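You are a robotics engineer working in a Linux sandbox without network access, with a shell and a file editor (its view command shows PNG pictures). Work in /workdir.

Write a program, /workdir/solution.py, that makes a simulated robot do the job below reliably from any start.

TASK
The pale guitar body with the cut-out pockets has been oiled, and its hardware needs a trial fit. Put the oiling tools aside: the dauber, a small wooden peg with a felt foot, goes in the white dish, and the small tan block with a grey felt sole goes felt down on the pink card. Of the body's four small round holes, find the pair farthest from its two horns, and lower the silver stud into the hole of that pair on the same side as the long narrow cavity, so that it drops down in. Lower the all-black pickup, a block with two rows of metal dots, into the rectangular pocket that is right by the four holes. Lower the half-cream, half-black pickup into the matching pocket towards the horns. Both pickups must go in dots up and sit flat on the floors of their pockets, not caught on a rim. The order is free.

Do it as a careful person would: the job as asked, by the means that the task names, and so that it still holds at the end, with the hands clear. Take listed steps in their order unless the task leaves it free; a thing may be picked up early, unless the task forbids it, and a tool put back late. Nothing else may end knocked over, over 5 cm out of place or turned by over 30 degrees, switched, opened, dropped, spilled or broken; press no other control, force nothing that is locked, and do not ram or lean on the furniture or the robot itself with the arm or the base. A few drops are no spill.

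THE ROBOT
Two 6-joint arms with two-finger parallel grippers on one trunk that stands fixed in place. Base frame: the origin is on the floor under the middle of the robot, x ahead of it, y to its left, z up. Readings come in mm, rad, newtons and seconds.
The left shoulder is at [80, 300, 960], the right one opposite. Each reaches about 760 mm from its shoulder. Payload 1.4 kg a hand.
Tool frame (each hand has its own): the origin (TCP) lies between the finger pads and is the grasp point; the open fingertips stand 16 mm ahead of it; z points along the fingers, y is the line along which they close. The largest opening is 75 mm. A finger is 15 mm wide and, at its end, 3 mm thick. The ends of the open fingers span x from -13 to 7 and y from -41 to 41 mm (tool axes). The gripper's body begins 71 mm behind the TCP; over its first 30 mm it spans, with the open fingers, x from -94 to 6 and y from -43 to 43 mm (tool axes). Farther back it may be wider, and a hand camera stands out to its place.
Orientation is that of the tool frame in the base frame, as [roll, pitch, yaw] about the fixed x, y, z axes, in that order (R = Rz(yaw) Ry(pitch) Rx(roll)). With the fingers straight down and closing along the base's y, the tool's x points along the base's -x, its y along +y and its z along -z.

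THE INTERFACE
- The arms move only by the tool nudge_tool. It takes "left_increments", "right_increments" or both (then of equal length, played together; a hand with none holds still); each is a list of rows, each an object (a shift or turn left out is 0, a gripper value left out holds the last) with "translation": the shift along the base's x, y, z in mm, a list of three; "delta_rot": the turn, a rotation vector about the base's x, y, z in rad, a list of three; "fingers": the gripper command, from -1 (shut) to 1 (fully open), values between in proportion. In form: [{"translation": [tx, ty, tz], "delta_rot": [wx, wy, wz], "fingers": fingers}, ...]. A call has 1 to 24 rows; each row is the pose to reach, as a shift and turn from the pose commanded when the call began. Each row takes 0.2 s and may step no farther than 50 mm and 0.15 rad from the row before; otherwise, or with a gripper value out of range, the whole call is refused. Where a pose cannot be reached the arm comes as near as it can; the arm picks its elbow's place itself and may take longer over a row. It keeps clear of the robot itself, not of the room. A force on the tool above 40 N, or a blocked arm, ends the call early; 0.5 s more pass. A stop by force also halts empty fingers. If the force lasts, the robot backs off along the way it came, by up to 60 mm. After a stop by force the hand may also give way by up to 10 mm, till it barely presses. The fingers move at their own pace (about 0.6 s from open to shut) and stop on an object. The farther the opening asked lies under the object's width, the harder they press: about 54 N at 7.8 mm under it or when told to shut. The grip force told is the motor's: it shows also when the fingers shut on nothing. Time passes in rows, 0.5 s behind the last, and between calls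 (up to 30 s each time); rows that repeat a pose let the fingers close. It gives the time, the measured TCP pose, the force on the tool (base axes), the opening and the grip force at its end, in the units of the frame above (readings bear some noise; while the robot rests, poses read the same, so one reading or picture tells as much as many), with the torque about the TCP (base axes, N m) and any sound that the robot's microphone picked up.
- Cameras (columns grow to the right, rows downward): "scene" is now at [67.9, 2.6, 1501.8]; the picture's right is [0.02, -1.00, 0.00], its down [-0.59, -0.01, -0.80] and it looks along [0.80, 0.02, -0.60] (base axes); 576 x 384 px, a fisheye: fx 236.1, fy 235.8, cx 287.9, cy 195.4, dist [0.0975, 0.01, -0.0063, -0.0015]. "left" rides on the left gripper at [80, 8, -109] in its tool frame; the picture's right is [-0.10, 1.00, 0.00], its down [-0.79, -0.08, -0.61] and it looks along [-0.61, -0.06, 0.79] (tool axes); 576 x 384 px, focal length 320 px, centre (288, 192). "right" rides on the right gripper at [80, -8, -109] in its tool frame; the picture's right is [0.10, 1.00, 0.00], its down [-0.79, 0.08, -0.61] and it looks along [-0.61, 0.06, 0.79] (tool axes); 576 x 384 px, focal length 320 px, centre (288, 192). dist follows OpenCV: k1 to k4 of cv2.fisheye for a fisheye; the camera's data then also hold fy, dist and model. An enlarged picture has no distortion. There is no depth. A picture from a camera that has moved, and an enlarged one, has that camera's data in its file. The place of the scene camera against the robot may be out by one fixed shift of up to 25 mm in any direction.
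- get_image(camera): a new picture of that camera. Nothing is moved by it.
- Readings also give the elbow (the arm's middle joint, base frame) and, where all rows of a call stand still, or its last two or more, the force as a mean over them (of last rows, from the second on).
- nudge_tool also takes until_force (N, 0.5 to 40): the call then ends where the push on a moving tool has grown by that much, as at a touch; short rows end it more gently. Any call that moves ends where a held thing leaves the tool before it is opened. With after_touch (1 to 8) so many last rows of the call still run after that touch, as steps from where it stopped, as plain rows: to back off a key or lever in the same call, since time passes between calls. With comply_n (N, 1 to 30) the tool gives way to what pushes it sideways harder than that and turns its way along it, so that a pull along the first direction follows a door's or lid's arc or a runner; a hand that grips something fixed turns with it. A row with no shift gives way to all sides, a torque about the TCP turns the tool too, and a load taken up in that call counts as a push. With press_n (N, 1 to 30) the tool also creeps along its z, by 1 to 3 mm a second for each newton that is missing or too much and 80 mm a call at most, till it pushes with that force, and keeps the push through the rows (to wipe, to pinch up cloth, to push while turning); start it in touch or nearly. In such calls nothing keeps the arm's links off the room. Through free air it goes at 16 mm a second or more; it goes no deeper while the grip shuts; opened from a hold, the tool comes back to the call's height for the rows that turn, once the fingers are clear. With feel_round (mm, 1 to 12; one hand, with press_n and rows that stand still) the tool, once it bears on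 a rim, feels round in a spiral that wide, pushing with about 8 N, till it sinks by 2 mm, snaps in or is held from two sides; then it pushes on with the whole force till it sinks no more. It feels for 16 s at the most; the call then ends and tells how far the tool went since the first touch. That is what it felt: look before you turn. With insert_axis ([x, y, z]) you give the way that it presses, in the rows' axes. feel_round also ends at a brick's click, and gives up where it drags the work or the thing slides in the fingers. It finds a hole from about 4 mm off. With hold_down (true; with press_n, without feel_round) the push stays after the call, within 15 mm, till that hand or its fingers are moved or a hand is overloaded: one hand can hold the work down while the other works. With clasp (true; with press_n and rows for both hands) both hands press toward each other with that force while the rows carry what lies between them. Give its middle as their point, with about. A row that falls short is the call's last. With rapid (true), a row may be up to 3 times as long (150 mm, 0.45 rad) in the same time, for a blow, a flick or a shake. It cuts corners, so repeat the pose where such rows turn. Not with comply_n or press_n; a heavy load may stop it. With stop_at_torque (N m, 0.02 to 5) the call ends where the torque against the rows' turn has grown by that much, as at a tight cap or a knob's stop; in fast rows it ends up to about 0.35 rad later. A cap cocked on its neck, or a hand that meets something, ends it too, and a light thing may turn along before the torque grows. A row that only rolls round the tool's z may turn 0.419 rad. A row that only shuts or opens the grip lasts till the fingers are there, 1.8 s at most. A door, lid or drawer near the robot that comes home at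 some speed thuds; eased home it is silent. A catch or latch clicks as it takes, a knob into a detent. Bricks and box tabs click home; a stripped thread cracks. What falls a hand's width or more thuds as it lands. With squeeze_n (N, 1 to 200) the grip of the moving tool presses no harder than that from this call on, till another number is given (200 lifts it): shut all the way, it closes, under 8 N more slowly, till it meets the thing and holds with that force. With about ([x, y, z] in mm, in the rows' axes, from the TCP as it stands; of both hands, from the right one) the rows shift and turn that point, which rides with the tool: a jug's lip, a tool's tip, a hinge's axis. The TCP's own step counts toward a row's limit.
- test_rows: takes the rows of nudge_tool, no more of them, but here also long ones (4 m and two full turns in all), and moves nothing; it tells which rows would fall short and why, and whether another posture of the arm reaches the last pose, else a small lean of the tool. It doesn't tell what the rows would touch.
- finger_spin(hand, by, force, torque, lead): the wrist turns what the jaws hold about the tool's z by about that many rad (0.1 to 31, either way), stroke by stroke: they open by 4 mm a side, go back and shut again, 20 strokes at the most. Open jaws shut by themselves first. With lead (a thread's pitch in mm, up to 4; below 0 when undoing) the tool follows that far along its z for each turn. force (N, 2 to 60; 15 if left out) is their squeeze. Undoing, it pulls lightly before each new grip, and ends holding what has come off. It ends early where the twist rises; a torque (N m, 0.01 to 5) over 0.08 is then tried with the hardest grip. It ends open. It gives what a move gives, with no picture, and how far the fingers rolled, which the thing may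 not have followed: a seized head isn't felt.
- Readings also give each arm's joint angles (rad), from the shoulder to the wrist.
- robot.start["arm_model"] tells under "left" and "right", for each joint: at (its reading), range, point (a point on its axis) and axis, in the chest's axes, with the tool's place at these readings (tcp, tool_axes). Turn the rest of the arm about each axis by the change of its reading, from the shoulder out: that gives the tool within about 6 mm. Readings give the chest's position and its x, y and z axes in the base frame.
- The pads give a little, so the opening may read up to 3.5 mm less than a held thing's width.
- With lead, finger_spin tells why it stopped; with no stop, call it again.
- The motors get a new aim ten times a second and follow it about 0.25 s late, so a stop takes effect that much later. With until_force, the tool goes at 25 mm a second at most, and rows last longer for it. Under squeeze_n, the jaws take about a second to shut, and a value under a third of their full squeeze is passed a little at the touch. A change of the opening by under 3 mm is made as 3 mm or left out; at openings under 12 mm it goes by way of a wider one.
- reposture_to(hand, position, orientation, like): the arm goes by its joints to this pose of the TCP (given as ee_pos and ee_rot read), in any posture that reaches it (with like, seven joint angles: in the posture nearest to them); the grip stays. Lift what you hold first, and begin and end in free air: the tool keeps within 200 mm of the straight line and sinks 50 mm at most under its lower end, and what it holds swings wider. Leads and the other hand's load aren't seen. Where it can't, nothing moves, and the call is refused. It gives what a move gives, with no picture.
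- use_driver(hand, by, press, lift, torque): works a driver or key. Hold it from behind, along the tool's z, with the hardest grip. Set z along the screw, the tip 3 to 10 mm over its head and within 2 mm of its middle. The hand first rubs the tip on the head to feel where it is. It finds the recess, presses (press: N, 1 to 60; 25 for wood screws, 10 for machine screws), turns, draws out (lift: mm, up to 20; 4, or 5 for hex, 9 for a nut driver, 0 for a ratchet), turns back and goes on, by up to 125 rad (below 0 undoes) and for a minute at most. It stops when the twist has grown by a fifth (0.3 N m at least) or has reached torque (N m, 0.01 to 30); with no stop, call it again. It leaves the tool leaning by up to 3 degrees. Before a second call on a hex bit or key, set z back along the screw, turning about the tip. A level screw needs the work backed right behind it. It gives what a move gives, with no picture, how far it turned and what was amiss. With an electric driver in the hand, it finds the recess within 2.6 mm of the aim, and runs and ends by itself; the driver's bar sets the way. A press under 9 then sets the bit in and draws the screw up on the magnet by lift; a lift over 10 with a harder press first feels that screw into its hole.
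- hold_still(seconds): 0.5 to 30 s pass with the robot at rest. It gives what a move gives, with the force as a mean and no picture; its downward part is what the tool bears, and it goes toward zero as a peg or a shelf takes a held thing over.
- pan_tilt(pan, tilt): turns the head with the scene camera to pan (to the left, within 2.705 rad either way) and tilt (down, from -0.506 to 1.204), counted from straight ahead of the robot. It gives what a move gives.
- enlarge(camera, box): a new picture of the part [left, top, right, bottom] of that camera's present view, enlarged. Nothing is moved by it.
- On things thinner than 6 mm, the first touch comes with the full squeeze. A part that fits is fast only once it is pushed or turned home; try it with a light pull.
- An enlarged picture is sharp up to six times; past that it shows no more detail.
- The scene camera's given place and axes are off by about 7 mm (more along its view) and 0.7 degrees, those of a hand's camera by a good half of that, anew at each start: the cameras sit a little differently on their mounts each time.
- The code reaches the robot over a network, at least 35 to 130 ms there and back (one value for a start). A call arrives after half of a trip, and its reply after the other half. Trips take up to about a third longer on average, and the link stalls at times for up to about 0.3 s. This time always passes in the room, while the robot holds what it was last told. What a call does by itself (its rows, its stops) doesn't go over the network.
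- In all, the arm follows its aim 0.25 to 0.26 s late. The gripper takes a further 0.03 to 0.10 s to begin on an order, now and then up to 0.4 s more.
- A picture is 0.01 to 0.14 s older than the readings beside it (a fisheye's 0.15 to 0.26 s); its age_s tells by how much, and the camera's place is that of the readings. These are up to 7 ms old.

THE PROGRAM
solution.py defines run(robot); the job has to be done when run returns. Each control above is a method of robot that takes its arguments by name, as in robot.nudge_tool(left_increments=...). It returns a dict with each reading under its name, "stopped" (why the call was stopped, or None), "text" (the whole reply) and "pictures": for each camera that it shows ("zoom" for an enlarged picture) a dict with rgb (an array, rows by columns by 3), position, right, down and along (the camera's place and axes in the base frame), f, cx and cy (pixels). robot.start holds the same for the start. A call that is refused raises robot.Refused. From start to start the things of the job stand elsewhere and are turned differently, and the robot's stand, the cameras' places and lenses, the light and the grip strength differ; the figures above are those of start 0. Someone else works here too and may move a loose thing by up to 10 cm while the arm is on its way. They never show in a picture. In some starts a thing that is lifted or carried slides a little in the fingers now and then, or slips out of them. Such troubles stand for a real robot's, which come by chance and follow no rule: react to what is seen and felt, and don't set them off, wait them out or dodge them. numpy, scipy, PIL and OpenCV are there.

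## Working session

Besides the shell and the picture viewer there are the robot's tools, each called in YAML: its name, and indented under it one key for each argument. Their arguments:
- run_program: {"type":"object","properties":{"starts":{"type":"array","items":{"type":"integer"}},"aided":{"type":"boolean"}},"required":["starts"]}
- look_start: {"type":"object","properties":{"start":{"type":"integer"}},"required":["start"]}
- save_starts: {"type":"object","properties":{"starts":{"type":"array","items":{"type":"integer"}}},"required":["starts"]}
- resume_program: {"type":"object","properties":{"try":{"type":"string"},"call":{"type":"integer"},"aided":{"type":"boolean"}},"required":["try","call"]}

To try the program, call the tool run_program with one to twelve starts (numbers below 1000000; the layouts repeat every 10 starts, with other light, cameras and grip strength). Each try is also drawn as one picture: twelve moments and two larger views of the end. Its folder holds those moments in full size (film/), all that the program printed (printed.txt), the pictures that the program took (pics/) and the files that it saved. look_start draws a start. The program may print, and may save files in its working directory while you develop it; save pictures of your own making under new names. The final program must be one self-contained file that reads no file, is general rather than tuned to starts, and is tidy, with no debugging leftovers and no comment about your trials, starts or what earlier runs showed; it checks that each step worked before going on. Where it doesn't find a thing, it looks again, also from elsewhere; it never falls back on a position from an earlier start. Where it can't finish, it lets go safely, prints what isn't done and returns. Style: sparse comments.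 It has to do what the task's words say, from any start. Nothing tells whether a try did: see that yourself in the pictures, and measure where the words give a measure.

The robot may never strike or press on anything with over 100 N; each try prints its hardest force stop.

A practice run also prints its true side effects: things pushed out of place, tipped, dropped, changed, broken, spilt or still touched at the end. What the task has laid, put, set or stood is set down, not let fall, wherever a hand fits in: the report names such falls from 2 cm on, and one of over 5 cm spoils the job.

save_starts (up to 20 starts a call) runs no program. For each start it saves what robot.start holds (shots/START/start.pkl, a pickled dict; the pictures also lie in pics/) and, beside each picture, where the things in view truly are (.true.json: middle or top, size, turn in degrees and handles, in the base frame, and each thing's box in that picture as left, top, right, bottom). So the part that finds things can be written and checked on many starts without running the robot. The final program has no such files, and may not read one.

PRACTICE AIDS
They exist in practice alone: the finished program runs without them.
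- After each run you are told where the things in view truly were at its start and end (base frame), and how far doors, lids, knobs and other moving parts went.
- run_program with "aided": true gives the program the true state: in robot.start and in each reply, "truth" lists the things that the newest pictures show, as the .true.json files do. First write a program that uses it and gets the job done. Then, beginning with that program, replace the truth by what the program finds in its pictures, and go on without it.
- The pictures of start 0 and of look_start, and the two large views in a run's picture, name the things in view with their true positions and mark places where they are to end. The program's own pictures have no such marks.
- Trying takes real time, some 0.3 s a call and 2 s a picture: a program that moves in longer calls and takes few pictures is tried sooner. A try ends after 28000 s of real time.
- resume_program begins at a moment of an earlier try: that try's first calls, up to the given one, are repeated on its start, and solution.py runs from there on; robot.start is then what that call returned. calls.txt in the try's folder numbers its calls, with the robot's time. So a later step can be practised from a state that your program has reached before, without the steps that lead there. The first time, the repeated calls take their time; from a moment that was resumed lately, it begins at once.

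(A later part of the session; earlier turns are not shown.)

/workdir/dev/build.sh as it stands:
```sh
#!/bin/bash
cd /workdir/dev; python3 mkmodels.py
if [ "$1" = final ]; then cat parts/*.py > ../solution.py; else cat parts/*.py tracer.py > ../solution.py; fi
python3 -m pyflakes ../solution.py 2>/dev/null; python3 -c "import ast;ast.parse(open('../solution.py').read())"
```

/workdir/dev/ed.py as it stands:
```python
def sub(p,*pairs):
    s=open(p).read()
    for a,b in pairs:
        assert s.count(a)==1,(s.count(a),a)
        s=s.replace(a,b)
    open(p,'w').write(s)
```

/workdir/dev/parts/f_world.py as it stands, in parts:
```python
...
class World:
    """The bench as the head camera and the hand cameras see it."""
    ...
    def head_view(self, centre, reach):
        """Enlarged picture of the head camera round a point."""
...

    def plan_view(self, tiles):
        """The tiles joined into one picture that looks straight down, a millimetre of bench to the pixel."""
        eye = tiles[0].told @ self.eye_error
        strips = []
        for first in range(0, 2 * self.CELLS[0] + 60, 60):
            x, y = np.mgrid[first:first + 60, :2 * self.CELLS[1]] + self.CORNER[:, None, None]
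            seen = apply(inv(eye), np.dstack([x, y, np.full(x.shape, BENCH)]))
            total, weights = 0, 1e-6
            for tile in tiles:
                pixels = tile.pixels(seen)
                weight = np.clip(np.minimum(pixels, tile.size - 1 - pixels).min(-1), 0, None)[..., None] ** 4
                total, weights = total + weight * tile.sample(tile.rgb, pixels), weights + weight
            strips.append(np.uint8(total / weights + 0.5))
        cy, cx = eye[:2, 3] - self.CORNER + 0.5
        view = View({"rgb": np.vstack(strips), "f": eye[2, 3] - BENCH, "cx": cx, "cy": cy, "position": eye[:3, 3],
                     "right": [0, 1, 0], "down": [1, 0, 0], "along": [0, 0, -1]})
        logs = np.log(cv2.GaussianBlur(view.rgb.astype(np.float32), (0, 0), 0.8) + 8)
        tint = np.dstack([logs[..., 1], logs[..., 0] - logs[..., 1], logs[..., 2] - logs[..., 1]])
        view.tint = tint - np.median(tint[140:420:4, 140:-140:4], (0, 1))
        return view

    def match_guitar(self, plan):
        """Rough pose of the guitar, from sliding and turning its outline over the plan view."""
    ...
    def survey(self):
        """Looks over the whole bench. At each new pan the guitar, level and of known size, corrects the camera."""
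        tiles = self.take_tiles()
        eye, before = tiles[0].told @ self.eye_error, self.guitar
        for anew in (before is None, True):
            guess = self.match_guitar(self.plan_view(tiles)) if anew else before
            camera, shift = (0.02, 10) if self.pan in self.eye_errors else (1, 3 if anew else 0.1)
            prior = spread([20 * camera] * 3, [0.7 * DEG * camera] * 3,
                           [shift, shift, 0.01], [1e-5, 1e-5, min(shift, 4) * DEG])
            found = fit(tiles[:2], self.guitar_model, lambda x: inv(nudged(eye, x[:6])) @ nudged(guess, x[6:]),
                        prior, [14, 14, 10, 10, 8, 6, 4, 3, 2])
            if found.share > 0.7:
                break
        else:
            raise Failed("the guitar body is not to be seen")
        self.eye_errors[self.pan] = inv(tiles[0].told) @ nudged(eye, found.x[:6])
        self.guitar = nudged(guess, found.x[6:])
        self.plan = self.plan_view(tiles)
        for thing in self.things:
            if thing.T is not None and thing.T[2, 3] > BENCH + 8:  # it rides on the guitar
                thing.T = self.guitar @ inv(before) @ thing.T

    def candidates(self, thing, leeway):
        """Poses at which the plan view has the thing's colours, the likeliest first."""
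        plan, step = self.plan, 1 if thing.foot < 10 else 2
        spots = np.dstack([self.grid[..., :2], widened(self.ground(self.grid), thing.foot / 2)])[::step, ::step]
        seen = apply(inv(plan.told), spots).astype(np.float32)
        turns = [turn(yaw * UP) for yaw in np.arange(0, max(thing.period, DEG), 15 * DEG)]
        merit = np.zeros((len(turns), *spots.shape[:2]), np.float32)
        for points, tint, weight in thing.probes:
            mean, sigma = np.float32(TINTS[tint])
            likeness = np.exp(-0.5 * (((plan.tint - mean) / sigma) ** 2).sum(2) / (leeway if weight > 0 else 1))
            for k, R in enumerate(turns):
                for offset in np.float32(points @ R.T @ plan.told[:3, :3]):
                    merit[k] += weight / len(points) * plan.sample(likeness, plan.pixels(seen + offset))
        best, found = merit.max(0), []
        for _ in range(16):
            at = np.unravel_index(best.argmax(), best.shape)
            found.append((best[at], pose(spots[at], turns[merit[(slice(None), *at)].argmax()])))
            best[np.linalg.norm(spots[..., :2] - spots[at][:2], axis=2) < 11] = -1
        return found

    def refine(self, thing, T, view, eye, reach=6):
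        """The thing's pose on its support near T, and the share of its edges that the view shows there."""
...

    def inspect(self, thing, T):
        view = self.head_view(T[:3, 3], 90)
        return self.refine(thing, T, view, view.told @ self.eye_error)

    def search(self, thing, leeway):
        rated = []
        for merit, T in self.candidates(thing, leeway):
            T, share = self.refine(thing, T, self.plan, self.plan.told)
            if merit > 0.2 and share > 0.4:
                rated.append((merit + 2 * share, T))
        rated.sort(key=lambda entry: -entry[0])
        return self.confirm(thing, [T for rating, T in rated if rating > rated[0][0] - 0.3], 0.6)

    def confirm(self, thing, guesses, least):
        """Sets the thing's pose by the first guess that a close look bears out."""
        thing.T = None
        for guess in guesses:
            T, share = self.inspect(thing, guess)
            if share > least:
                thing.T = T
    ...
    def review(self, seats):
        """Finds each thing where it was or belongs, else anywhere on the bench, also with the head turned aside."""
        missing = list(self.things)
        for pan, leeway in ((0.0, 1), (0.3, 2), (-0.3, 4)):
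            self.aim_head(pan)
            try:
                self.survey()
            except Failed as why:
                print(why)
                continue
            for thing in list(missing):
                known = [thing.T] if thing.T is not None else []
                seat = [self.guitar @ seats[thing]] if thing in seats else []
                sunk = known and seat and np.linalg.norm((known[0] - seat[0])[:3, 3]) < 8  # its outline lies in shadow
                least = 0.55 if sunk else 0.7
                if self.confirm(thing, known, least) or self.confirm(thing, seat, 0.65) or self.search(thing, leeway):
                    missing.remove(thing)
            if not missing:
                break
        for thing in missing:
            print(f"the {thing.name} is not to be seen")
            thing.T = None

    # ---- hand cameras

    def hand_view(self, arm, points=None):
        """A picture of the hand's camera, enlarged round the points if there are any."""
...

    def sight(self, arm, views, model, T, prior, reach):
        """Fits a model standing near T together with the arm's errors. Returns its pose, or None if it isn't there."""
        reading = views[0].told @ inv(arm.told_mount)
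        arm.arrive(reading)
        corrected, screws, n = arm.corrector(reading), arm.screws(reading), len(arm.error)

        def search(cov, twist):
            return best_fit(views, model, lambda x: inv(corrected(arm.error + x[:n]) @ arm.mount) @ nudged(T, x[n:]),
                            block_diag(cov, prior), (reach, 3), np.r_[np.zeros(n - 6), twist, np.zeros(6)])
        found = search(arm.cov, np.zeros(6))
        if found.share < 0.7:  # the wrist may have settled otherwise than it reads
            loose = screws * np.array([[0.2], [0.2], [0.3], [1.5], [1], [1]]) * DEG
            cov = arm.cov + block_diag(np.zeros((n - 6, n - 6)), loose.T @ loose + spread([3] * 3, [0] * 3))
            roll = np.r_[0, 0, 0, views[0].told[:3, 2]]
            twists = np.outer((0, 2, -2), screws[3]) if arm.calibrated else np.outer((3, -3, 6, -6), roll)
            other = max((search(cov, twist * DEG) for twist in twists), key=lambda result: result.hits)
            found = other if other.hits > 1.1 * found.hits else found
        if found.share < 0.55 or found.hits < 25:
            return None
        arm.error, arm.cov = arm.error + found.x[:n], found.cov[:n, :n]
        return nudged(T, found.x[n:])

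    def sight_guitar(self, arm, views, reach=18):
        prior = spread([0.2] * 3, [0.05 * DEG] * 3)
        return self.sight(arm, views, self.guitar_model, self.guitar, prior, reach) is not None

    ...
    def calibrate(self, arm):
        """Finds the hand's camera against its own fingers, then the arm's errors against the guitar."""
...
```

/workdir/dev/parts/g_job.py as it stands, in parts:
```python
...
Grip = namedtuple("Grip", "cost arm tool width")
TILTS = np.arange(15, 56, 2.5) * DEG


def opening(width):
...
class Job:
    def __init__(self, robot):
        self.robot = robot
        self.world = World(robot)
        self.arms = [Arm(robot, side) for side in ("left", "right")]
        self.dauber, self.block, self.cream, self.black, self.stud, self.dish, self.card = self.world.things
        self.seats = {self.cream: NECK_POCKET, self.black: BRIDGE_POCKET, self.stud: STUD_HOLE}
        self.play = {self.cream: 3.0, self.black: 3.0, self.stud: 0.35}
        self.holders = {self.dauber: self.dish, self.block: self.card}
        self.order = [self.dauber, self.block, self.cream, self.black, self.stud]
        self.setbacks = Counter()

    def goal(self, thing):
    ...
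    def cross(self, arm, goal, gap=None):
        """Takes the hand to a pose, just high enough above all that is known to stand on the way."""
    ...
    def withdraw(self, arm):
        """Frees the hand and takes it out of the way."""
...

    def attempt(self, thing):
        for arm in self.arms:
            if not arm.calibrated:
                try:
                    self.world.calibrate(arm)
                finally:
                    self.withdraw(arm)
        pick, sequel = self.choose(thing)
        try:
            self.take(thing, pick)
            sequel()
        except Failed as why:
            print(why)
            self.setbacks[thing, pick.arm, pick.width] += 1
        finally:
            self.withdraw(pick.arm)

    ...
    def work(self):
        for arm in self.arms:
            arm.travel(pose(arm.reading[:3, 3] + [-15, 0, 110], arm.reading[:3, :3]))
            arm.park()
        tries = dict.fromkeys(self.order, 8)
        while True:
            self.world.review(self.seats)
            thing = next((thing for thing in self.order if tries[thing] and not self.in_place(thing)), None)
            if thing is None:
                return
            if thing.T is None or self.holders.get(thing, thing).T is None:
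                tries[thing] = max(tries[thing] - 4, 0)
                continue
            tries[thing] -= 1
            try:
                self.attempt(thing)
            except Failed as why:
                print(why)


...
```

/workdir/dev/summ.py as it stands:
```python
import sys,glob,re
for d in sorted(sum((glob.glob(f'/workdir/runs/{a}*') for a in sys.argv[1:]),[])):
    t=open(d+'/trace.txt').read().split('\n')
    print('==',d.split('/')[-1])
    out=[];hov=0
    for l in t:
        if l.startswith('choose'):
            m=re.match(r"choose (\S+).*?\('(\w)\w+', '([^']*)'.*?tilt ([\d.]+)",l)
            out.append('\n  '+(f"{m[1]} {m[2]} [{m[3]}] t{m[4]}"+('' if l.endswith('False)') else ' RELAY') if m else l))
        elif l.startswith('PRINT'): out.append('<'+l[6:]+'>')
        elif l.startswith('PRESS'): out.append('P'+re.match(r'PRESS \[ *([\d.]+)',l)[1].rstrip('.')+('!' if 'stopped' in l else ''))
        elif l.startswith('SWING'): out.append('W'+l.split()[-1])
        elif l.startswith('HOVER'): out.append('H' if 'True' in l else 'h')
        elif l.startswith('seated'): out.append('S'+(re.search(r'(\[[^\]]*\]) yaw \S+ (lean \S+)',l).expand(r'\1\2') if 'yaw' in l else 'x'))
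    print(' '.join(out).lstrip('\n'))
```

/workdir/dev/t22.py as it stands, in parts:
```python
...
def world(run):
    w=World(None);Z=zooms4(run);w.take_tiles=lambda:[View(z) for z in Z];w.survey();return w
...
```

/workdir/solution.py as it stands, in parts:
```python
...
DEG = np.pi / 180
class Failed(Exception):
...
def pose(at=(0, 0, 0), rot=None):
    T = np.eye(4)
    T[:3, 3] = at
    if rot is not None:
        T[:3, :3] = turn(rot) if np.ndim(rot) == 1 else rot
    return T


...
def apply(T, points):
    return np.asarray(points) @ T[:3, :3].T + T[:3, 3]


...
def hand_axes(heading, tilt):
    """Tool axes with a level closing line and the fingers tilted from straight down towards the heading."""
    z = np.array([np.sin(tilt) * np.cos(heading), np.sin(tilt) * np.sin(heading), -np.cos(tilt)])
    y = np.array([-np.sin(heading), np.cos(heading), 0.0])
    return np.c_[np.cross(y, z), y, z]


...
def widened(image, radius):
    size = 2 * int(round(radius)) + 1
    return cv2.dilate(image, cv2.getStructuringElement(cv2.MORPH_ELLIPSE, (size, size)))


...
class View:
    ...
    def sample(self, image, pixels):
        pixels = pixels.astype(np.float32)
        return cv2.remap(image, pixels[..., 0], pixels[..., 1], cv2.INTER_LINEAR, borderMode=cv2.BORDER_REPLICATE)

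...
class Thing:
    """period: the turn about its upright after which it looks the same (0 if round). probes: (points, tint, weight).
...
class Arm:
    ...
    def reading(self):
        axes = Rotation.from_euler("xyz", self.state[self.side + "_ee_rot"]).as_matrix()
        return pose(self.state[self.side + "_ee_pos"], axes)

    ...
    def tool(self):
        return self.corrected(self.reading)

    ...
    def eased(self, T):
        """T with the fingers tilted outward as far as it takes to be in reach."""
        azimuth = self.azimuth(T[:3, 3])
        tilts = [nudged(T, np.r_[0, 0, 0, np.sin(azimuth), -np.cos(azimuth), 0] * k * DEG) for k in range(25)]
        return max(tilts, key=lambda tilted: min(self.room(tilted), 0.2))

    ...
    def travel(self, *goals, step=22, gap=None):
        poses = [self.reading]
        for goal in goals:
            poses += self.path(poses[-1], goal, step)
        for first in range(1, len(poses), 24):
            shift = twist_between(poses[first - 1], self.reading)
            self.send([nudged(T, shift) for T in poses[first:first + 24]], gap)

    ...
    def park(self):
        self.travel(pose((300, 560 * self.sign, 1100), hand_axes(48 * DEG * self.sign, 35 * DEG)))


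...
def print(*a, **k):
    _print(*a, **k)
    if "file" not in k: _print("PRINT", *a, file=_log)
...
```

```bash
cd /workdir/dev; rm -rf parts_old_8; cp -r parts parts_old_8; python3 - <<'E'
from ed import sub
sub('parts/f_world.py',
('''    def plan_view(self, tiles):
        """The tiles joined into one picture that looks straight down, a millimetre of bench to the pixel."""
        eye = tiles[0].told @ self.eye_error
        strips = []
''','''    def plan_view(self, tiles, eye):
        """The tiles joined into one picture that looks straight down, a millimetre of bench to the pixel."""
        strips = []
'''),
('''                weight = np.clip(np.minimum(pixels, tile.size - 1 - pixels).min(-1), 0, None)[..., None] ** 4
''','''                inset = np.clip(np.minimum(pixels, tile.size - 1 - pixels).min(-1), 0, None)
                weight = (inset * (tile.sample(tile.hidden, pixels) == 0))[..., None] ** 4
'''),
('''        view.tint = tint - np.median(tint[140:420:4, 140:-140:4], (0, 1))
''','''        view.hidden = widened(np.uint8(~view.rgb.any(2)), 3)
        bench = np.s_[140:420:4, 140:-140:4]
        view.tint = np.where(view.hidden[..., None], 0, tint - np.median(tint[bench][view.hidden[bench] == 0], 0))
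'''),
('''self.match_guitar(self.plan_view(tiles)) if anew''','''self.match_guitar(self.plan_view(tiles, eye)) if anew'''),
('''        self.plan = self.plan_view(tiles)
''','''        self.plan = self.plan_view(tiles, tiles[0].told @ self.eye_error)
'''),
('''    def candidates(self, thing, leeway):
        """Poses at which the plan view has the thing's colours, the likeliest first."""
        plan, step = self.plan, 1 if thing.foot < 10 else 2
''','''    def candidates(self, thing, plan, leeway):
        """Poses at which the plan view has the thing's colours, the likeliest first."""
        step = 1 if thing.foot < 10 else 2
'''),
('''    def inspect(self, thing, T):
        view = self.head_view(T[:3, 3], 90)
        return self.refine(thing, T, view, view.told @ self.eye_error)

    def search(self, thing, leeway):
        rated = []
        for merit, T in self.candidates(thing, leeway):
            T, share = self.refine(thing, T, self.plan, self.plan.told)
''','''    def inspect(self, thing, T, arm):
        if arm:
            return self.refine(thing, T, self.hand_view(arm, apply(T, 2 * thing.shape.points)), arm.tool @ arm.mount)
        view = self.head_view(T[:3, 3], 90)
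        return self.refine(thing, T, view, view.told @ self.eye_error)

    def search(self, thing, plan, leeway, arm=None):
        rated = []
        for merit, T in self.candidates(thing, plan, leeway):
            T, share = self.refine(thing, T, plan, plan.told)
'''),
('''        return self.confirm(thing, [T for rating, T in rated if rating > rated[0][0] - 0.3], 0.6)

    def confirm(self, thing, guesses, least):
        """Sets the thing's pose by the first guess that a close look bears out."""
        thing.T = None
        for guess in guesses:
            T, share = self.inspect(thing, guess)
''','''        guesses = [T for rating, T in rated if rating > rated[0][0] - 0.3]
        return self.confirm(thing, guesses, 0.75 if arm else 0.6, arm)

    def confirm(self, thing, guesses, least, arm=None):
        """Sets the thing's pose by the first guess that a close look, with the head's or a hand's camera, bears out."""
        thing.T = None
        for guess in guesses:
            T, share = self.inspect(thing, guess, arm)
'''),
('''                if self.confirm(thing, known, least) or self.confirm(thing, seat, 0.65) or self.search(thing, leeway):
''','''                if (self.confirm(thing, known, least) or self.confirm(thing, seat, 0.65)
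                        or self.search(thing, self.plan, leeway)):
'''),
('''    def sight(self, arm, views, model, T, prior, reach):''','''    def scout(self, arm, thing):
        """Searches the part of the bench that the hand's camera sees."""
        view = self.hand_view(arm)
        self.sight_guitar(arm, [view])
        return self.search(thing, self.plan_view([view], arm.tool @ arm.mount), 2, arm)

    def sight(self, arm, views, model, T, prior, reach):'''))
sub('parts/g_job.py',
('''    def attempt(self, thing):
        for arm in self.arms:
            if not arm.calibrated:
                try:
                    self.world.calibrate(arm)
                finally:
                    self.withdraw(arm)
        pick, sequel''','''    def calibrate(self):
        for arm in self.arms:
            if not arm.calibrated:
                try:
                    self.world.calibrate(arm)
                finally:
                    self.withdraw(arm)

    def seek(self, thing):
        """Looks with the hands' cameras, from the side and from the front, for a thing that the head does not find."""
        for arm in self.arms:
            try:
                for x, y, heading in LOOKOUTS:
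                    at = self.world.guitar[:3, 3] + [x, y * arm.sign, 130]
                    self.cross(arm, arm.eased(pose(at, hand_axes(-heading * arm.sign * DEG, 10 * DEG))), 75)
                    if self.world.scout(arm, thing):
                        return
            finally:
                self.withdraw(arm)

    def attempt(self, thing):
        self.calibrate()
        pick, sequel'''),
('''TILTS = np.arange(15, 56, 2.5) * DEG
''','''TILTS = np.arange(15, 56, 2.5) * DEG
LOOKOUTS = (-130, 520, 45), (-260, 380, 0), (-230, 230, 0), (-200, 140, 30)  # from the guitar: x, y, degrees inward
'''))
E
cat > exp23.py <<'E'
def work(self):
    for arm in self.arms:
        arm.travel(pose(arm.reading[:3, 3] + [-15, 0, 110], arm.reading[:3, :3]))
        arm.park()
    w=self.world
    w.review(self.seats);self.calibrate()
    for arm in self.arms:
        for k,(x, y, heading) in enumerate(LOOKOUTS):
            at = w.guitar[:3, 3] + [x, y * arm.sign, 130]
            self.cross(arm, arm.eased(pose(at, hand_axes(-heading * arm.sign * DEG, 10 * DEG))), 75)
            view=w.hand_view(arm);ok=w.sight_guitar(arm,[view]);plan=w.plan_view([view],arm.tool@arm.mount)
            cv2.imwrite(f'look_{arm.side}{k}.png',view.rgb[...,::-1]);cv2.imwrite(f'plan_{arm.side}{k}.jpg',plan.rgb[...,::-1])
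            line=f'{arm.side[0]}{k} t{np.arccos(-arm.tool[2,2])/DEG:.0f} g{int(ok)}'
            for th in w.things:
                T0=th.T;th.T=None
                if w.search(th,plan,2,arm): line+=f' {th.name[:5]}:{np.linalg.norm((th.T-T0)[:3,3]):.0f}'
                th.T=T0
            print(line)
        self.withdraw(arm)
Job.work=work
E
./build.sh; cat exp23.py >> ../solution.py
```

```text
(no output)
```

run_program:
  starts: [86,87,88]
  aided: true

```text
start 86: the program ran to its end; ended at 228 s after 113 calls; force stops 0; side effects: none; picture: runs/051_start86/film.png
truly, at the start (base frame, mm): bridge stud middle [600.0, -300.0, 918.0], turned -90.0 degrees; lower tailpiece hole top [572.0, -22.0, 916.0], turned -15.0 degrees; felt oil dauber middle [614.0, -213.0, 943.0], turned -90.0 degrees; felt waxing block middle [580.0, 90.0, 958.0], turned -90.0 degrees; build card middle [633.0, 349.0, 901.0], turned 88.0 degrees; black pickup middle [686.0, 230.0, 910.0], turned -19.0 degrees; bridge pickup pocket top [613.0, -105.0, 924.0], turned -90.0 degrees; neck pickup pocket top [614.0, -203.0, 924.0], turned -90.0 degrees; tool drawer middle [650.0, 320.0, 740.0], slid to 0.0 (shut 0.0, open 360.0); hardware drawer middle [650.0, -460.0, 740.0], slid to 0.0 (shut 0.0, open 360.0); guitar body middle [619.0, -106.0, 921.0], turned -90.0 degrees; clamp drawer middle [650.0, -70.0, 740.0], slid to 0.0 (shut 0.0, open 360.0); drilled stud holder middle [755.0, -450.0, 911.0], turned -108.0 degrees; wooden mallet middle [762.0, 455.0, 930.0], turned 88.0 degrees
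truly, at the end (base frame, mm): lower tailpiece hole top [572.0, -22.0, 916.0], turned -15.0 degrees; felt oil dauber middle [614.0, -213.0, 943.0], turned -90.0 degrees; white oil dish middle [636.0, -383.0, 918.0], turned -77.0 degrees; felt waxing block middle [580.0, 90.0, 958.0], turned -90.0 degrees; build card middle [633.0, 349.0, 901.0], turned 88.0 degrees; black pickup middle [686.0, 230.0, 910.0], turned -19.0 degrees; bridge pickup pocket top [613.0, -105.0, 924.0], turned -90.0 degrees; cream striped pickup middle [510.0, -320.0, 910.0], turned -90.0 degrees; neck pickup pocket top [614.0, -203.0, 924.0], turned -90.0 degrees
truly, parts that move: tool drawer slides from 0 (shut) to 360 (open) mm: 0 at the start, 0 to 0 on the way, 0 at the end; hardware drawer slides from 0 (shut) to 360 (open) mm: 0 at the start, 0 to 0 on the way, 0 at the end; clamp drawer slides from 0 (shut) to 360 (open) mm: 0 at the start, 0 to 0 on the way, 0 at the end; bench scale tare button slides from 0 (shut) to 2 (open) mm: -0 at the start, -0 to -0 on the way, -0 at the end
l0 t24 g1 black:3 pink :3
l1 t15 g1 black:3 pink :4
l2 t19 g1 daube:0 felt :0 pink :1
l3 t25 g1 daube:5 felt :3 cream:4
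r0 t34 g1 cream:3 white:1
r1 t18 g1 daube:4 cream:3 white:3
r2 t16 g1 cream:1 black:578 stud:1 white:1
r3 t17 g1 daube:1 cream:1 stud:0 white:0 pink :6
Not in place: dauber, felt block, cream and black pickup, black pickup, stud

start 87: the program ran to its end; ended at 229 s after 111 calls; force stops 0; side effects: none; picture: runs/051_start87/film.png
truly, at the start (base frame, mm): lower tailpiece hole top [522.0, 28.0, 916.0], turned -15.0 degrees; felt oil dauber middle [564.0, -163.0, 943.0], turned -90.0 degrees; felt waxing block middle [530.0, 140.0, 958.0], turned -90.0 degrees; build card middle [482.0, 449.0, 901.0], turned 67.0 degrees; black pickup middle [612.0, 243.0, 910.0], turned 103.0 degrees; bridge pickup pocket top [563.0, -55.0, 924.0], turned -90.0 degrees; cream striped pickup middle [460.0, -270.0, 910.0], turned -90.0 degrees; neck pickup pocket top [564.0, -153.0, 924.0], turned -90.0 degrees; tool drawer middle [600.0, 370.0, 740.0], slid to 0.0 (shut 0.0, open 360.0); hardware drawer middle [600.0, -410.0, 740.0], slid to 0.0 (shut 0.0, open 360.0); guitar body middle [569.0, -56.0, 921.0], turned -90.0 degrees; drilled stud holder middle [705.0, -400.0, 911.0], turned -108.0 degrees; clamp drawer middle [600.0, -20.0, 740.0], slid to 0.0 (shut 0.0, open 360.0)
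truly, at the end (base frame, mm): lower tailpiece hole top [522.0, 28.0, 916.0], turned -15.0 degrees; felt oil dauber middle [564.0, -163.0, 943.0], turned -90.0 degrees; white oil dish middle [497.0, -395.0, 918.0], turned -118.0 degrees; felt waxing block middle [530.0, 140.0, 958.0], turned -90.0 degrees; build card middle [482.0, 449.0, 901.0], turned 67.0 degrees; black pickup middle [612.0, 243.0, 910.0], turned 103.0 degrees; bridge pickup pocket top [563.0, -55.0, 924.0], turned -90.0 degrees; cream striped pickup middle [460.0, -270.0, 910.0], turned -90.0 degrees; neck pickup pocket top [564.0, -153.0, 924.0], turned -90.0 degrees
truly, parts that move: tool drawer slides from 0 (shut) to 360 (open) mm: 0 at the start, 0 to 0 on the way, 0 at the end; hardware drawer slides from 0 (shut) to 360 (open) mm: 0 at the start, 0 to 0 on the way, 0 at the end; clamp drawer slides from 0 (shut) to 360 (open) mm: 0 at the start, 0 to 0 on the way, 0 at the end; bench scale tare button slides from 0 (shut) to 2 (open) mm: -0 at the start, -0 to -0 on the way, -0 at the end
l0 t22 g1 black:2 pink :2
l1 t15 g1 black:3 pink :3
l2 t15 g1 daube:1 black:0 pink :1
l3 t19 g1 daube:0 felt :1 cream:1 white:0
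r0 t26 g1 cream:4
r1 t16 g1 daube:1 cream:2 white:1
r2 t15 g1 cream:0 stud:0 white:0
r3 t15 g1 daube:0 cream:1 stud:1 pink :1
Not in place: dauber, felt block, cream and black pickup, black pickup, stud

start 88: the program ran to its end; ended at 227 s after 103 calls; force stops 0; side effects: none; picture: runs/051_start88/film.png
truly, at the start (base frame, mm): lower tailpiece hole top [522.0, 78.0, 916.0], turned -15.0 degrees; felt oil dauber middle [564.0, -113.0, 943.0], turned -90.0 degrees; white oil dish middle [584.0, -450.0, 918.0], turned 3.0 degrees; felt waxing block middle [530.0, 190.0, 958.0], turned -90.0 degrees; build card middle [447.0, 302.0, 901.0], turned 76.0 degrees; black pickup middle [559.0, 351.0, 910.0], turned 31.0 degrees; bridge pickup pocket top [563.0, -5.0, 924.0], turned -90.0 degrees; cream striped pickup middle [460.0, -220.0, 910.0], turned -90.0 degrees; neck pickup pocket top [564.0, -103.0, 924.0], turned -90.0 degrees; hardware drawer middle [600.0, -360.0, 740.0], slid to 0.0 (shut 0.0, open 360.0); tool drawer middle [600.0, 420.0, 740.0], slid to 0.0 (shut 0.0, open 360.0); guitar body middle [569.0, -6.0, 921.0], turned -90.0 degrees; drilled stud holder middle [705.0, -350.0, 911.0], turned -108.0 degrees; clamp drawer middle [600.0, 30.0, 740.0], slid to 0.0 (shut 0.0, open 360.0)
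truly, at the end (base frame, mm): lower tailpiece hole top [522.0, 78.0, 916.0], turned -15.0 degrees; felt oil dauber middle [564.0, -113.0, 943.0], turned -90.0 degrees; white oil dish middle [584.0, -450.0, 918.0], turned 3.0 degrees; felt waxing block middle [530.0, 190.0, 958.0], turned -90.0 degrees; build card middle [447.0, 302.0, 901.0], turned 76.0 degrees; black pickup middle [559.0, 351.0, 910.0], turned 31.0 degrees; bridge pickup pocket top [563.0, -5.0, 924.0], turned -90.0 degrees; cream striped pickup middle [460.0, -220.0, 910.0], turned -90.0 degrees; neck pickup pocket top [564.0, -103.0, 924.0], turned -90.0 degrees; wooden mallet middle [712.0, 555.0, 930.0], turned 88.0 degrees
truly, parts that move: hardware drawer slides from 0 (shut) to 360 (open) mm: 0 at the start, 0 to 0 on the way, 0 at the end; tool drawer slides from 0 (shut) to 360 (open) mm: 0 at the start, 0 to 0 on the way, 0 at the end; clamp drawer slides from 0 (shut) to 360 (open) mm: 0 at the start, 0 to 0 on the way, 0 at the end; bench scale tare button slides from 0 (shut) to 2 (open) mm: -0 at the start, -0 to -0 on the way, -0 at the end
l0 t21 g1 black:3 pink :4
l1 t16 g1 black:2 pink :1
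l2 t15 g1 daube:1 felt :1 pink :1
l3 t16 g1 daube:2 felt :2 cream:2 pink :2
r0 t22 g1 cream:4 white:3
r1 t16 g1 daube:4 cream:4 white:7
r2 t14 g1 cream:0 stud:1 white:2
r3 t17 g1 daube:1 cream:0 stud:0 pink :3
Not in place: dauber, felt block, cream and black pickup, black pickup, stud
```

```bash
cd /workdir/runs/051_start86; grep "inspect black" trace.txt | cut -c1-170; grep "inspect cream" trace.txt | head -2| cut -c1-170; python3 - <<'E'
import cv2,numpy as np
a=cv2.imread('look_right2.png');b=cv2.imread('plan_right2.jpg')[::-1,::-1]
b=cv2.resize(b,(int(b.shape[1]*384/b.shape[0]),384))
cv2.imwrite('/workdir/dev/v.png',np.hstack([a,b]))
E
```

```text
inspect black pickup #6 share 0.24 hits 70 moved(cam) [ 3.4  1.3 -1.3] [-0.  -0.6 -0.6] [ -7.3  -2.1 -18. ] yaw 1.4 lean 0.0
inspect black pickup #7 share 0.87 hits 239 moved(cam) [ 0.1 -0.4  0.4] [0.  0.7 0.8] [ 71.  335.9 -42. ] yaw 70.3 lean 0.0
inspect black pickup #22 share 0.84 hits 261 moved(cam) [0.9 0.  0.4] [-0.5 -1.6  1. ] [ 73.5 335.9 -42. ] yaw 70.7 lean 0.0
inspect black pickup #27 share 0.91 hits 332 moved(cam) [-0.8  2.4  3.2] [ 0.1  4.1 -3.1] [ 74.1 336.3 -42. ] yaw 69.9 lean 0.0
inspect black pickup #56 share 0.51 hits 168 moved(cam) [-0.4  0.1  0.2] [ 0. -0.  0.] [-109.6 -228.9  -42. ] yaw -1.0 lean 0.0
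inspect black pickup #57 share 0.55 hits 180 moved(cam) [-0.4 -0.5 -0.7] [-0.   0.4 -0.3] [-109.9 -212.4  -42. ] yaw -3.0 lean 0.0
inspect black pickup #73 share 0.80 hits 271 moved(cam) [-0.6 -0.3 -0.4] [-0.   0.1 -0.1] [-111.1 -212.5  -42. ] yaw -1.1 lean 0.0
inspect cream and black pickup #4 share 0.27 hits 68 moved(cam) [-3.1 -4.3  4.1] [-0.  -2.8 -2.9] [  1.8 -94.2 -18. ] yaw 4.4 lean 0.0
inspect cream and black pickup #5 share 0.96 hits 272 moved(cam) [ 0.1 -0.   0. ] [0. 0. 0.] [-111.6 -212.3  -42. ] yaw -0.6 lean 0.0
```

View /workdir/dev/v.png

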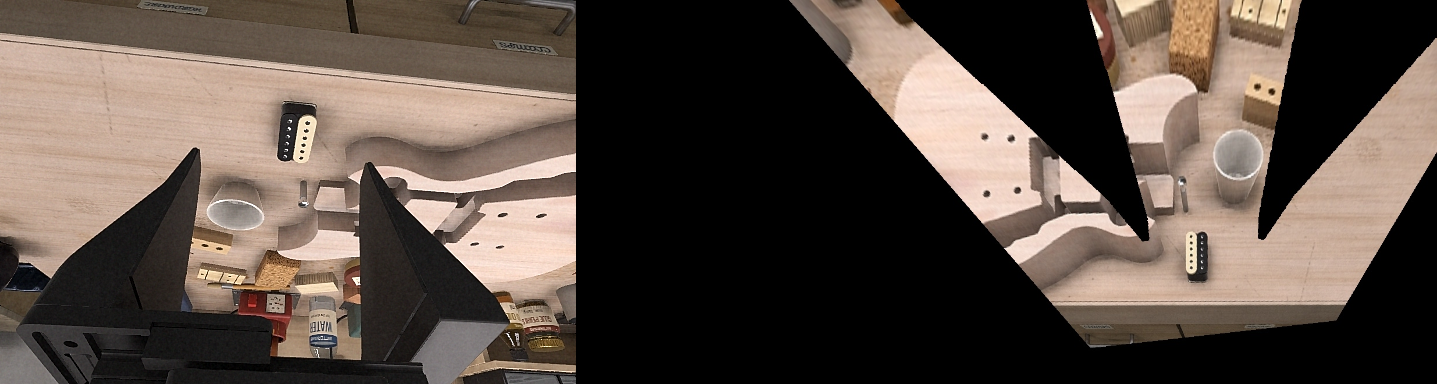

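```bash
cd /workdir/dev; python3 - <<'E'
from ed import sub
sub('parts/f_world.py',
('''        rated = []
        for merit, T in self.candidates(thing, plan, leeway):
            T, share = self.refine(thing, T, plan, plan.told)
            if merit > 0.2 and share > 0.4:
''','''        others = [one.T for one in self.things if one is not thing and one.T is not None and one.grips and thing.grips]
        rated = []
        for merit, T in self.candidates(thing, plan, leeway):
            T, share = self.refine(thing, T, plan, plan.told)
            if merit > 0.2 and share > 0.4 and all(np.linalg.norm((T - other)[:3, 3]) > 19 for other in others):
'''),
('''            if not missing:
                break
        for thing in missing:
            print(f"the {thing.name} is not to be seen")
            thing.T = None
''','''            if not missing:
                return
        if self.guitar is None:
            raise Failed("there is no guitar body to work on")
        for thing in missing:
            thing.T = None
'''))
sub('parts/g_job.py',
('''does not find."""
        for arm in self.arms:
''','''does not find."""
        self.calibrate()
        for arm in self.arms:
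'''),
('''            finally:
                self.withdraw(arm)

    def attempt(self, thing):''','''            finally:
                self.withdraw(arm)
        raise Failed(f"the {thing.name} is not to be seen")

    def locate(self):
        self.world.review(self.seats)
        for thing in self.world.things:
            if thing.T is None and self.misses[thing] < 2:
                try:
                    self.seek(thing)
                except Failed as why:
                    print(why)
                    self.misses[thing] += 1

    def attempt(self, thing):'''),
('''            self.world.review(self.seats)
            thing = next(''','''            self.locate()
            thing = next('''),
('''        self.setbacks = Counter()
''','''        self.setbacks, self.misses = Counter(), Counter()
'''))
E
cat > exp24.py <<'E'
_inspect=World.inspect
_blind=[None]
def inspect(self,thing,T,arm):
    if _blind[0] is None:
        k=int(abs(self.guitar[1,3])*10+self.guitar[0,3]*10)%3
        _blind[0]=(("stud","pink card"),("black pickup","white dish"),("dauber","cream and black pickup"))[k]
        print("head is blind to",_blind[0])
    if arm is None and thing.name in _blind[0] and not (thing.grips and thing.done): return T,0
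    return _inspect(self,thing,T,arm)
World.inspect=inspect
Thing.done=False
_lg=Job.let_go
def let_go(self,arm,T):
    arm.held.done=True;_lg(self,arm,T)
Job.let_go=let_go
E
./build.sh; awk 'length>120' parts/*.py; cat exp24.py >> ../solution.py
```

```text
(no output)
```

run_program:
  starts: [83,86,87,89]
  aided: true

```text
start 83: the program ran to its end; ended at 661 s after 482 calls; force stops 0; side effects: none; picture: runs/052_start83/film.png
truly, at the start (base frame, mm): lower tailpiece hole top [572.0, 78.0, 916.0], turned -15.0 degrees; felt oil dauber middle [614.0, -113.0, 943.0], turned -90.0 degrees; white oil dish middle [636.0, -332.0, 918.0], turned 49.0 degrees; felt waxing block middle [580.0, 190.0, 958.0], turned -90.0 degrees; build card middle [488.0, 367.0, 901.0], turned -72.0 degrees; bridge pickup pocket top [613.0, -5.0, 924.0], turned -90.0 degrees; cream striped pickup middle [510.0, -220.0, 910.0], turned -90.0 degrees; neck pickup pocket top [614.0, -103.0, 924.0], turned -90.0 degrees; hardware drawer middle [650.0, -360.0, 740.0], slid to 0.0 (shut 0.0, open 360.0); tool drawer middle [650.0, 420.0, 740.0], slid to 0.0 (shut 0.0, open 360.0); guitar body middle [619.0, -6.0, 921.0], turned -90.0 degrees; drilled stud holder middle [755.0, -350.0, 911.0], turned -108.0 degrees; clamp drawer middle [650.0, 30.0, 740.0], slid to 0.0 (shut 0.0, open 360.0)
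truly, at the end (base frame, mm): bridge stud middle [572.0, 78.0, 934.0], turned -65.0 degrees; lower tailpiece hole top [572.0, 78.0, 916.0], turned -15.0 degrees; felt oil dauber middle [639.0, -332.0, 936.0], turned -111.0 degrees; white oil dish middle [636.0, -332.0, 918.0], turned 49.0 degrees; felt waxing block middle [488.0, 367.0, 918.0], turned -73.0 degrees; build card middle [488.0, 367.0, 901.0], turned -72.0 degrees; black pickup middle [615.0, -4.0, 934.0], turned 92.0 degrees; bridge pickup pocket top [613.0, -5.0, 924.0], turned -90.0 degrees; cream striped pickup middle [614.0, -106.0, 934.0], turned -89.0 degrees; neck pickup pocket top [614.0, -103.0, 924.0], turned -90.0 degrees
truly, parts that move: hardware drawer slides from 0 (shut) to 360 (open) mm: 0 at the start, 0 to 0 on the way, 0 at the end; tool drawer slides from 0 (shut) to 360 (open) mm: 0 at the start, 0 to 0 on the way, 0 at the end; clamp drawer slides from 0 (shut) to 360 (open) mm: 0 at the start, 0 to 0 on the way, 0 at the end; bench scale tare button slides from 0 (shut) to 2 (open) mm: -0 at the start, -0 to -0 on the way, -0 at the end; maple board middle fret slides from 0 (shut) to 2 (open) mm: 0 at the start, 0 to 0 on the way, 0 at the end; rosewood board middle fret slides from 0 (shut) to 2 (open) mm: 0 at the start, 0 to 0 on the way, 0 at the end
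head is blind to ('dauber', 'cream and black pickup')
the black pickup is not where it was
Everything is in place.

start 86: the program ran to its end; ended at 1070 s after 734 calls; force stops 0; side effects: none; picture: runs/052_start86/film.png
truly, at the start (base frame, mm): bridge stud middle [600.0, -300.0, 918.0], turned -90.0 degrees; lower tailpiece hole top [572.0, -22.0, 916.0], turned -15.0 degrees; felt oil dauber middle [614.0, -213.0, 943.0], turned -90.0 degrees; felt waxing block middle [580.0, 90.0, 958.0], turned -90.0 degrees; build card middle [633.0, 349.0, 901.0], turned 88.0 degrees; black pickup middle [686.0, 230.0, 910.0], turned -19.0 degrees; bridge pickup pocket top [613.0, -105.0, 924.0], turned -90.0 degrees; neck pickup pocket top [614.0, -203.0, 924.0], turned -90.0 degrees; tool drawer middle [650.0, 320.0, 740.0], slid to 0.0 (shut 0.0, open 360.0); hardware drawer middle [650.0, -460.0, 740.0], slid to 0.0 (shut 0.0, open 360.0); guitar body middle [619.0, -106.0, 921.0], turned -90.0 degrees; clamp drawer middle [650.0, -70.0, 740.0], slid to 0.0 (shut 0.0, open 360.0); drilled stud holder middle [755.0, -450.0, 911.0], turned -108.0 degrees; wooden mallet middle [762.0, 455.0, 930.0], turned 88.0 degrees
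truly, at the end (base frame, mm): bridge stud middle [572.0, -22.0, 934.0], turned -61.0 degrees; lower tailpiece hole top [572.0, -22.0, 916.0], turned -15.0 degrees; felt oil dauber middle [638.0, -383.0, 936.0], turned -107.0 degrees; white oil dish middle [636.0, -383.0, 918.0], turned -77.0 degrees; felt waxing block middle [633.0, 347.0, 918.0], turned -93.0 degrees; build card middle [633.0, 349.0, 901.0], turned 88.0 degrees; black pickup middle [613.0, -106.0, 934.0], turned -88.0 degrees; bridge pickup pocket top [613.0, -105.0, 924.0], turned -90.0 degrees; cream striped pickup middle [617.0, -204.0, 934.0], turned -87.0 degrees; neck pickup pocket top [614.0, -203.0, 924.0], turned -90.0 degrees
truly, parts that move: tool drawer slides from 0 (shut) to 360 (open) mm: 0 at the start, 0 to 0 on the way, 0 at the end; hardware drawer slides from 0 (shut) to 360 (open) mm: 0 at the start, 0 to 0 on the way, 0 at the end; clamp drawer slides from 0 (shut) to 360 (open) mm: 0 at the start, 0 to 0 on the way, 0 at the end; bench scale tare button slides from 0 (shut) to 2 (open) mm: -0 at the start, -0 to -0 on the way, -0 at the end; rosewood board middle fret slides from 0 (shut) to 2 (open) mm: 0 at the start, 0 to 0 on the way, 0 at the end
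head is blind to ('black pickup', 'white dish')
Everything is in place.

start 87: the program ran to its end; ended at 575 s after 418 calls; force stops 0; side effects: none; picture: runs/052_start87/film.png
truly, at the start (base frame, mm): lower tailpiece hole top [522.0, 28.0, 916.0], turned -15.0 degrees; felt oil dauber middle [564.0, -163.0, 943.0], turned -90.0 degrees; felt waxing block middle [530.0, 140.0, 958.0], turned -90.0 degrees; build card middle [482.0, 449.0, 901.0], turned 67.0 degrees; black pickup middle [612.0, 243.0, 910.0], turned 103.0 degrees; bridge pickup pocket top [563.0, -55.0, 924.0], turned -90.0 degrees; cream striped pickup middle [460.0, -270.0, 910.0], turned -90.0 degrees; neck pickup pocket top [564.0, -153.0, 924.0], turned -90.0 degrees; tool drawer middle [600.0, 370.0, 740.0], slid to 0.0 (shut 0.0, open 360.0); hardware drawer middle [600.0, -410.0, 740.0], slid to 0.0 (shut 0.0, open 360.0); guitar body middle [569.0, -56.0, 921.0], turned -90.0 degrees; drilled stud holder middle [705.0, -400.0, 911.0], turned -108.0 degrees; clamp drawer middle [600.0, -20.0, 740.0], slid to 0.0 (shut 0.0, open 360.0)
truly, at the end (base frame, mm): bridge stud middle [522.0, 28.0, 935.0], turned -61.0 degrees; lower tailpiece hole top [522.0, 28.0, 916.0], turned -15.0 degrees; felt oil dauber middle [500.0, -394.0, 936.0], turned -117.0 degrees; white oil dish middle [497.0, -395.0, 918.0], turned -118.0 degrees; felt waxing block middle [482.0, 448.0, 918.0], turned -113.0 degrees; build card middle [482.0, 449.0, 901.0], turned 67.0 degrees; black pickup middle [560.0, -53.0, 934.0], turned 91.0 degrees; bridge pickup pocket top [563.0, -55.0, 924.0], turned -90.0 degrees; cream striped pickup middle [568.0, -155.0, 934.0],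 turned -89.0 degrees; neck pickup pocket top [564.0, -153.0, 924.0], turned -90.0 degrees
truly, parts that move: tool drawer slides from 0 (shut) to 360 (open) mm: 0 at the start, 0 to 0 on the way, 0 at the end; hardware drawer slides from 0 (shut) to 360 (open) mm: 0 at the start, 0 to 0 on the way, 0 at the end; clamp drawer slides from 0 (shut) to 360 (open) mm: 0 at the start, 0 to 0 on the way, 0 at the end; bench scale tare button slides from 0 (shut) to 2 (open) mm: -0 at the start, -0 to -0 on the way, -0 at the end; maple board middle fret slides from 0 (shut) to 2 (open) mm: 0 at the start, 0 to 0 on the way, 0 at the end; rosewood board middle fret slides from 0 (shut) to 2 (open) mm: 0 at the start, 0 to 0 on the way, 0 at the end
head is blind to ('dauber', 'cream and black pickup')
Everything is in place.

start 89: the program ran to its end; ended at 1007 s after 770 calls; force stops 0; side effects: none; picture: runs/052_start89/film.png
truly, at the start (base frame, mm): lower tailpiece hole top [522.0, 28.0, 916.0], turned -15.0 degrees; felt oil dauber middle [564.0, -163.0, 943.0], turned -90.0 degrees; white oil dish middle [547.0, -370.0, 918.0], turned -52.0 degrees; felt waxing block middle [530.0, 140.0, 958.0], turned -90.0 degrees; build card middle [447.0, 485.0, 901.0], turned -134.0 degrees; black pickup middle [469.0, 287.0, 910.0], turned -159.0 degrees; bridge pickup pocket top [563.0, -55.0, 924.0], turned -90.0 degrees; cream striped pickup middle [460.0, -270.0, 910.0], turned -90.0 degrees; neck pickup pocket top [564.0, -153.0, 924.0], turned -90.0 degrees; tool drawer middle [600.0, 370.0, 740.0], slid to 0.0 (shut 0.0, open 360.0); hardware drawer middle [600.0, -410.0, 740.0], slid to 0.0 (shut 0.0, open 360.0); guitar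 body middle [569.0, -56.0, 921.0], turned -90.0 degrees; drilled stud holder middle [705.0, -400.0, 911.0], turned -108.0 degrees; clamp drawer middle [600.0, -20.0, 740.0], slid to 0.0 (shut 0.0, open 360.0)
truly, at the end (base frame, mm): lower tailpiece hole top [522.0, 28.0, 916.0], turned -15.0 degrees; felt oil dauber middle [550.0, -371.0, 936.0], turned -113.0 degrees; white oil dish middle [547.0, -370.0, 918.0], turned -52.0 degrees; felt waxing block middle [448.0, 485.0, 918.0], turned -133.0 degrees; build card middle [447.0, 485.0, 901.0], turned -134.0 degrees; black pickup middle [564.0, -57.0, 934.0], turned -89.0 degrees; bridge pickup pocket top [563.0, -55.0, 924.0], turned -90.0 degrees; cream striped pickup middle [566.0, -154.0, 934.0], turned -89.0 degrees; neck pickup pocket top [564.0, -153.0, 924.0], turned -90.0 degrees
truly, parts that move: tool drawer slides from 0 (shut) to 360 (open) mm: 0 at the start, 0 to 0 on the way, 0 at the end; hardware drawer slides from 0 (shut) to 360 (open) mm: 0 at the start, 0 to 0 on the way, 0 at the end; clamp drawer slides from 0 (shut) to 360 (open) mm: 0 at the start, 0 to 0 on the way, 0 at the end; bench scale tare button slides from 0 (shut) to 2 (open) mm: -0 at the start, -0 to -0 on the way, -0 at the end; maple board middle fret slides from 0 (shut) to 2 (open) mm: 0 at the start, 0 to 0 on the way, 0 at the end; rosewood board middle fret slides from 0 (shut) to 2 (open) mm: 0 at the start, 0 to 0 on the way, 0 at the end
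head is blind to ('stud', 'pink card')
the black pickup is not where it was
Everything is in place.
```

```bash
cd /workdir/dev; python3 summ.py 052_start89; ls ../runs/052_start89 | grep -E "seated|inspect" | tail -4; f=$(ls ../runs/052_start89/pics/*zoom.png | tail -12); python3 - <<'E'
import cv2,glob,numpy as np
fs=sorted(glob.glob('/workdir/runs/052_start89/fit_*seated.jpg'))[-1:]
cv2.imwrite('/workdir/dev/v.png',cv2.imread(fs[0]))
E
export OMP_NUM_THREADS=1 OPENBLAS_NUM_THREADS=1; (timeout 3000 python3 t31.py "range(100,260)" >t31.out 2>t31.log &) 
```

```text
== 052_start89
<head is blind to ('stud', 'pink card')> 
  dauber r [0.0 0.0] t30.0 
  felt l [0.0 0.6] t30.0 
  cream r [0.0 0.0] t30.0 H S[ -6.2 -96.9 -16.4]lean 0.7 
  black l [0.5 0.3] t30.0 RELAY <the black pickup is not where it was> 
  black l [0.8 0.3] t30.0 RELAY 
  black r [0.1 0.1] t40.0 H S[ -5.7  -0.2 -17.4]lean 0.3 
  stud r [0.1 0.1] t40.0 H P8 P11 
  stud l [0.0 0.0] t35.0 P10 P12 P12 P13 P13 S[-47.1  84.9 -25. ]lean 0.6 <Everything is in place.>
fit_278_inspect.jpg
fit_303_inspect.jpg
fit_325_seated.jpg
fit_330_inspect.jpg
```

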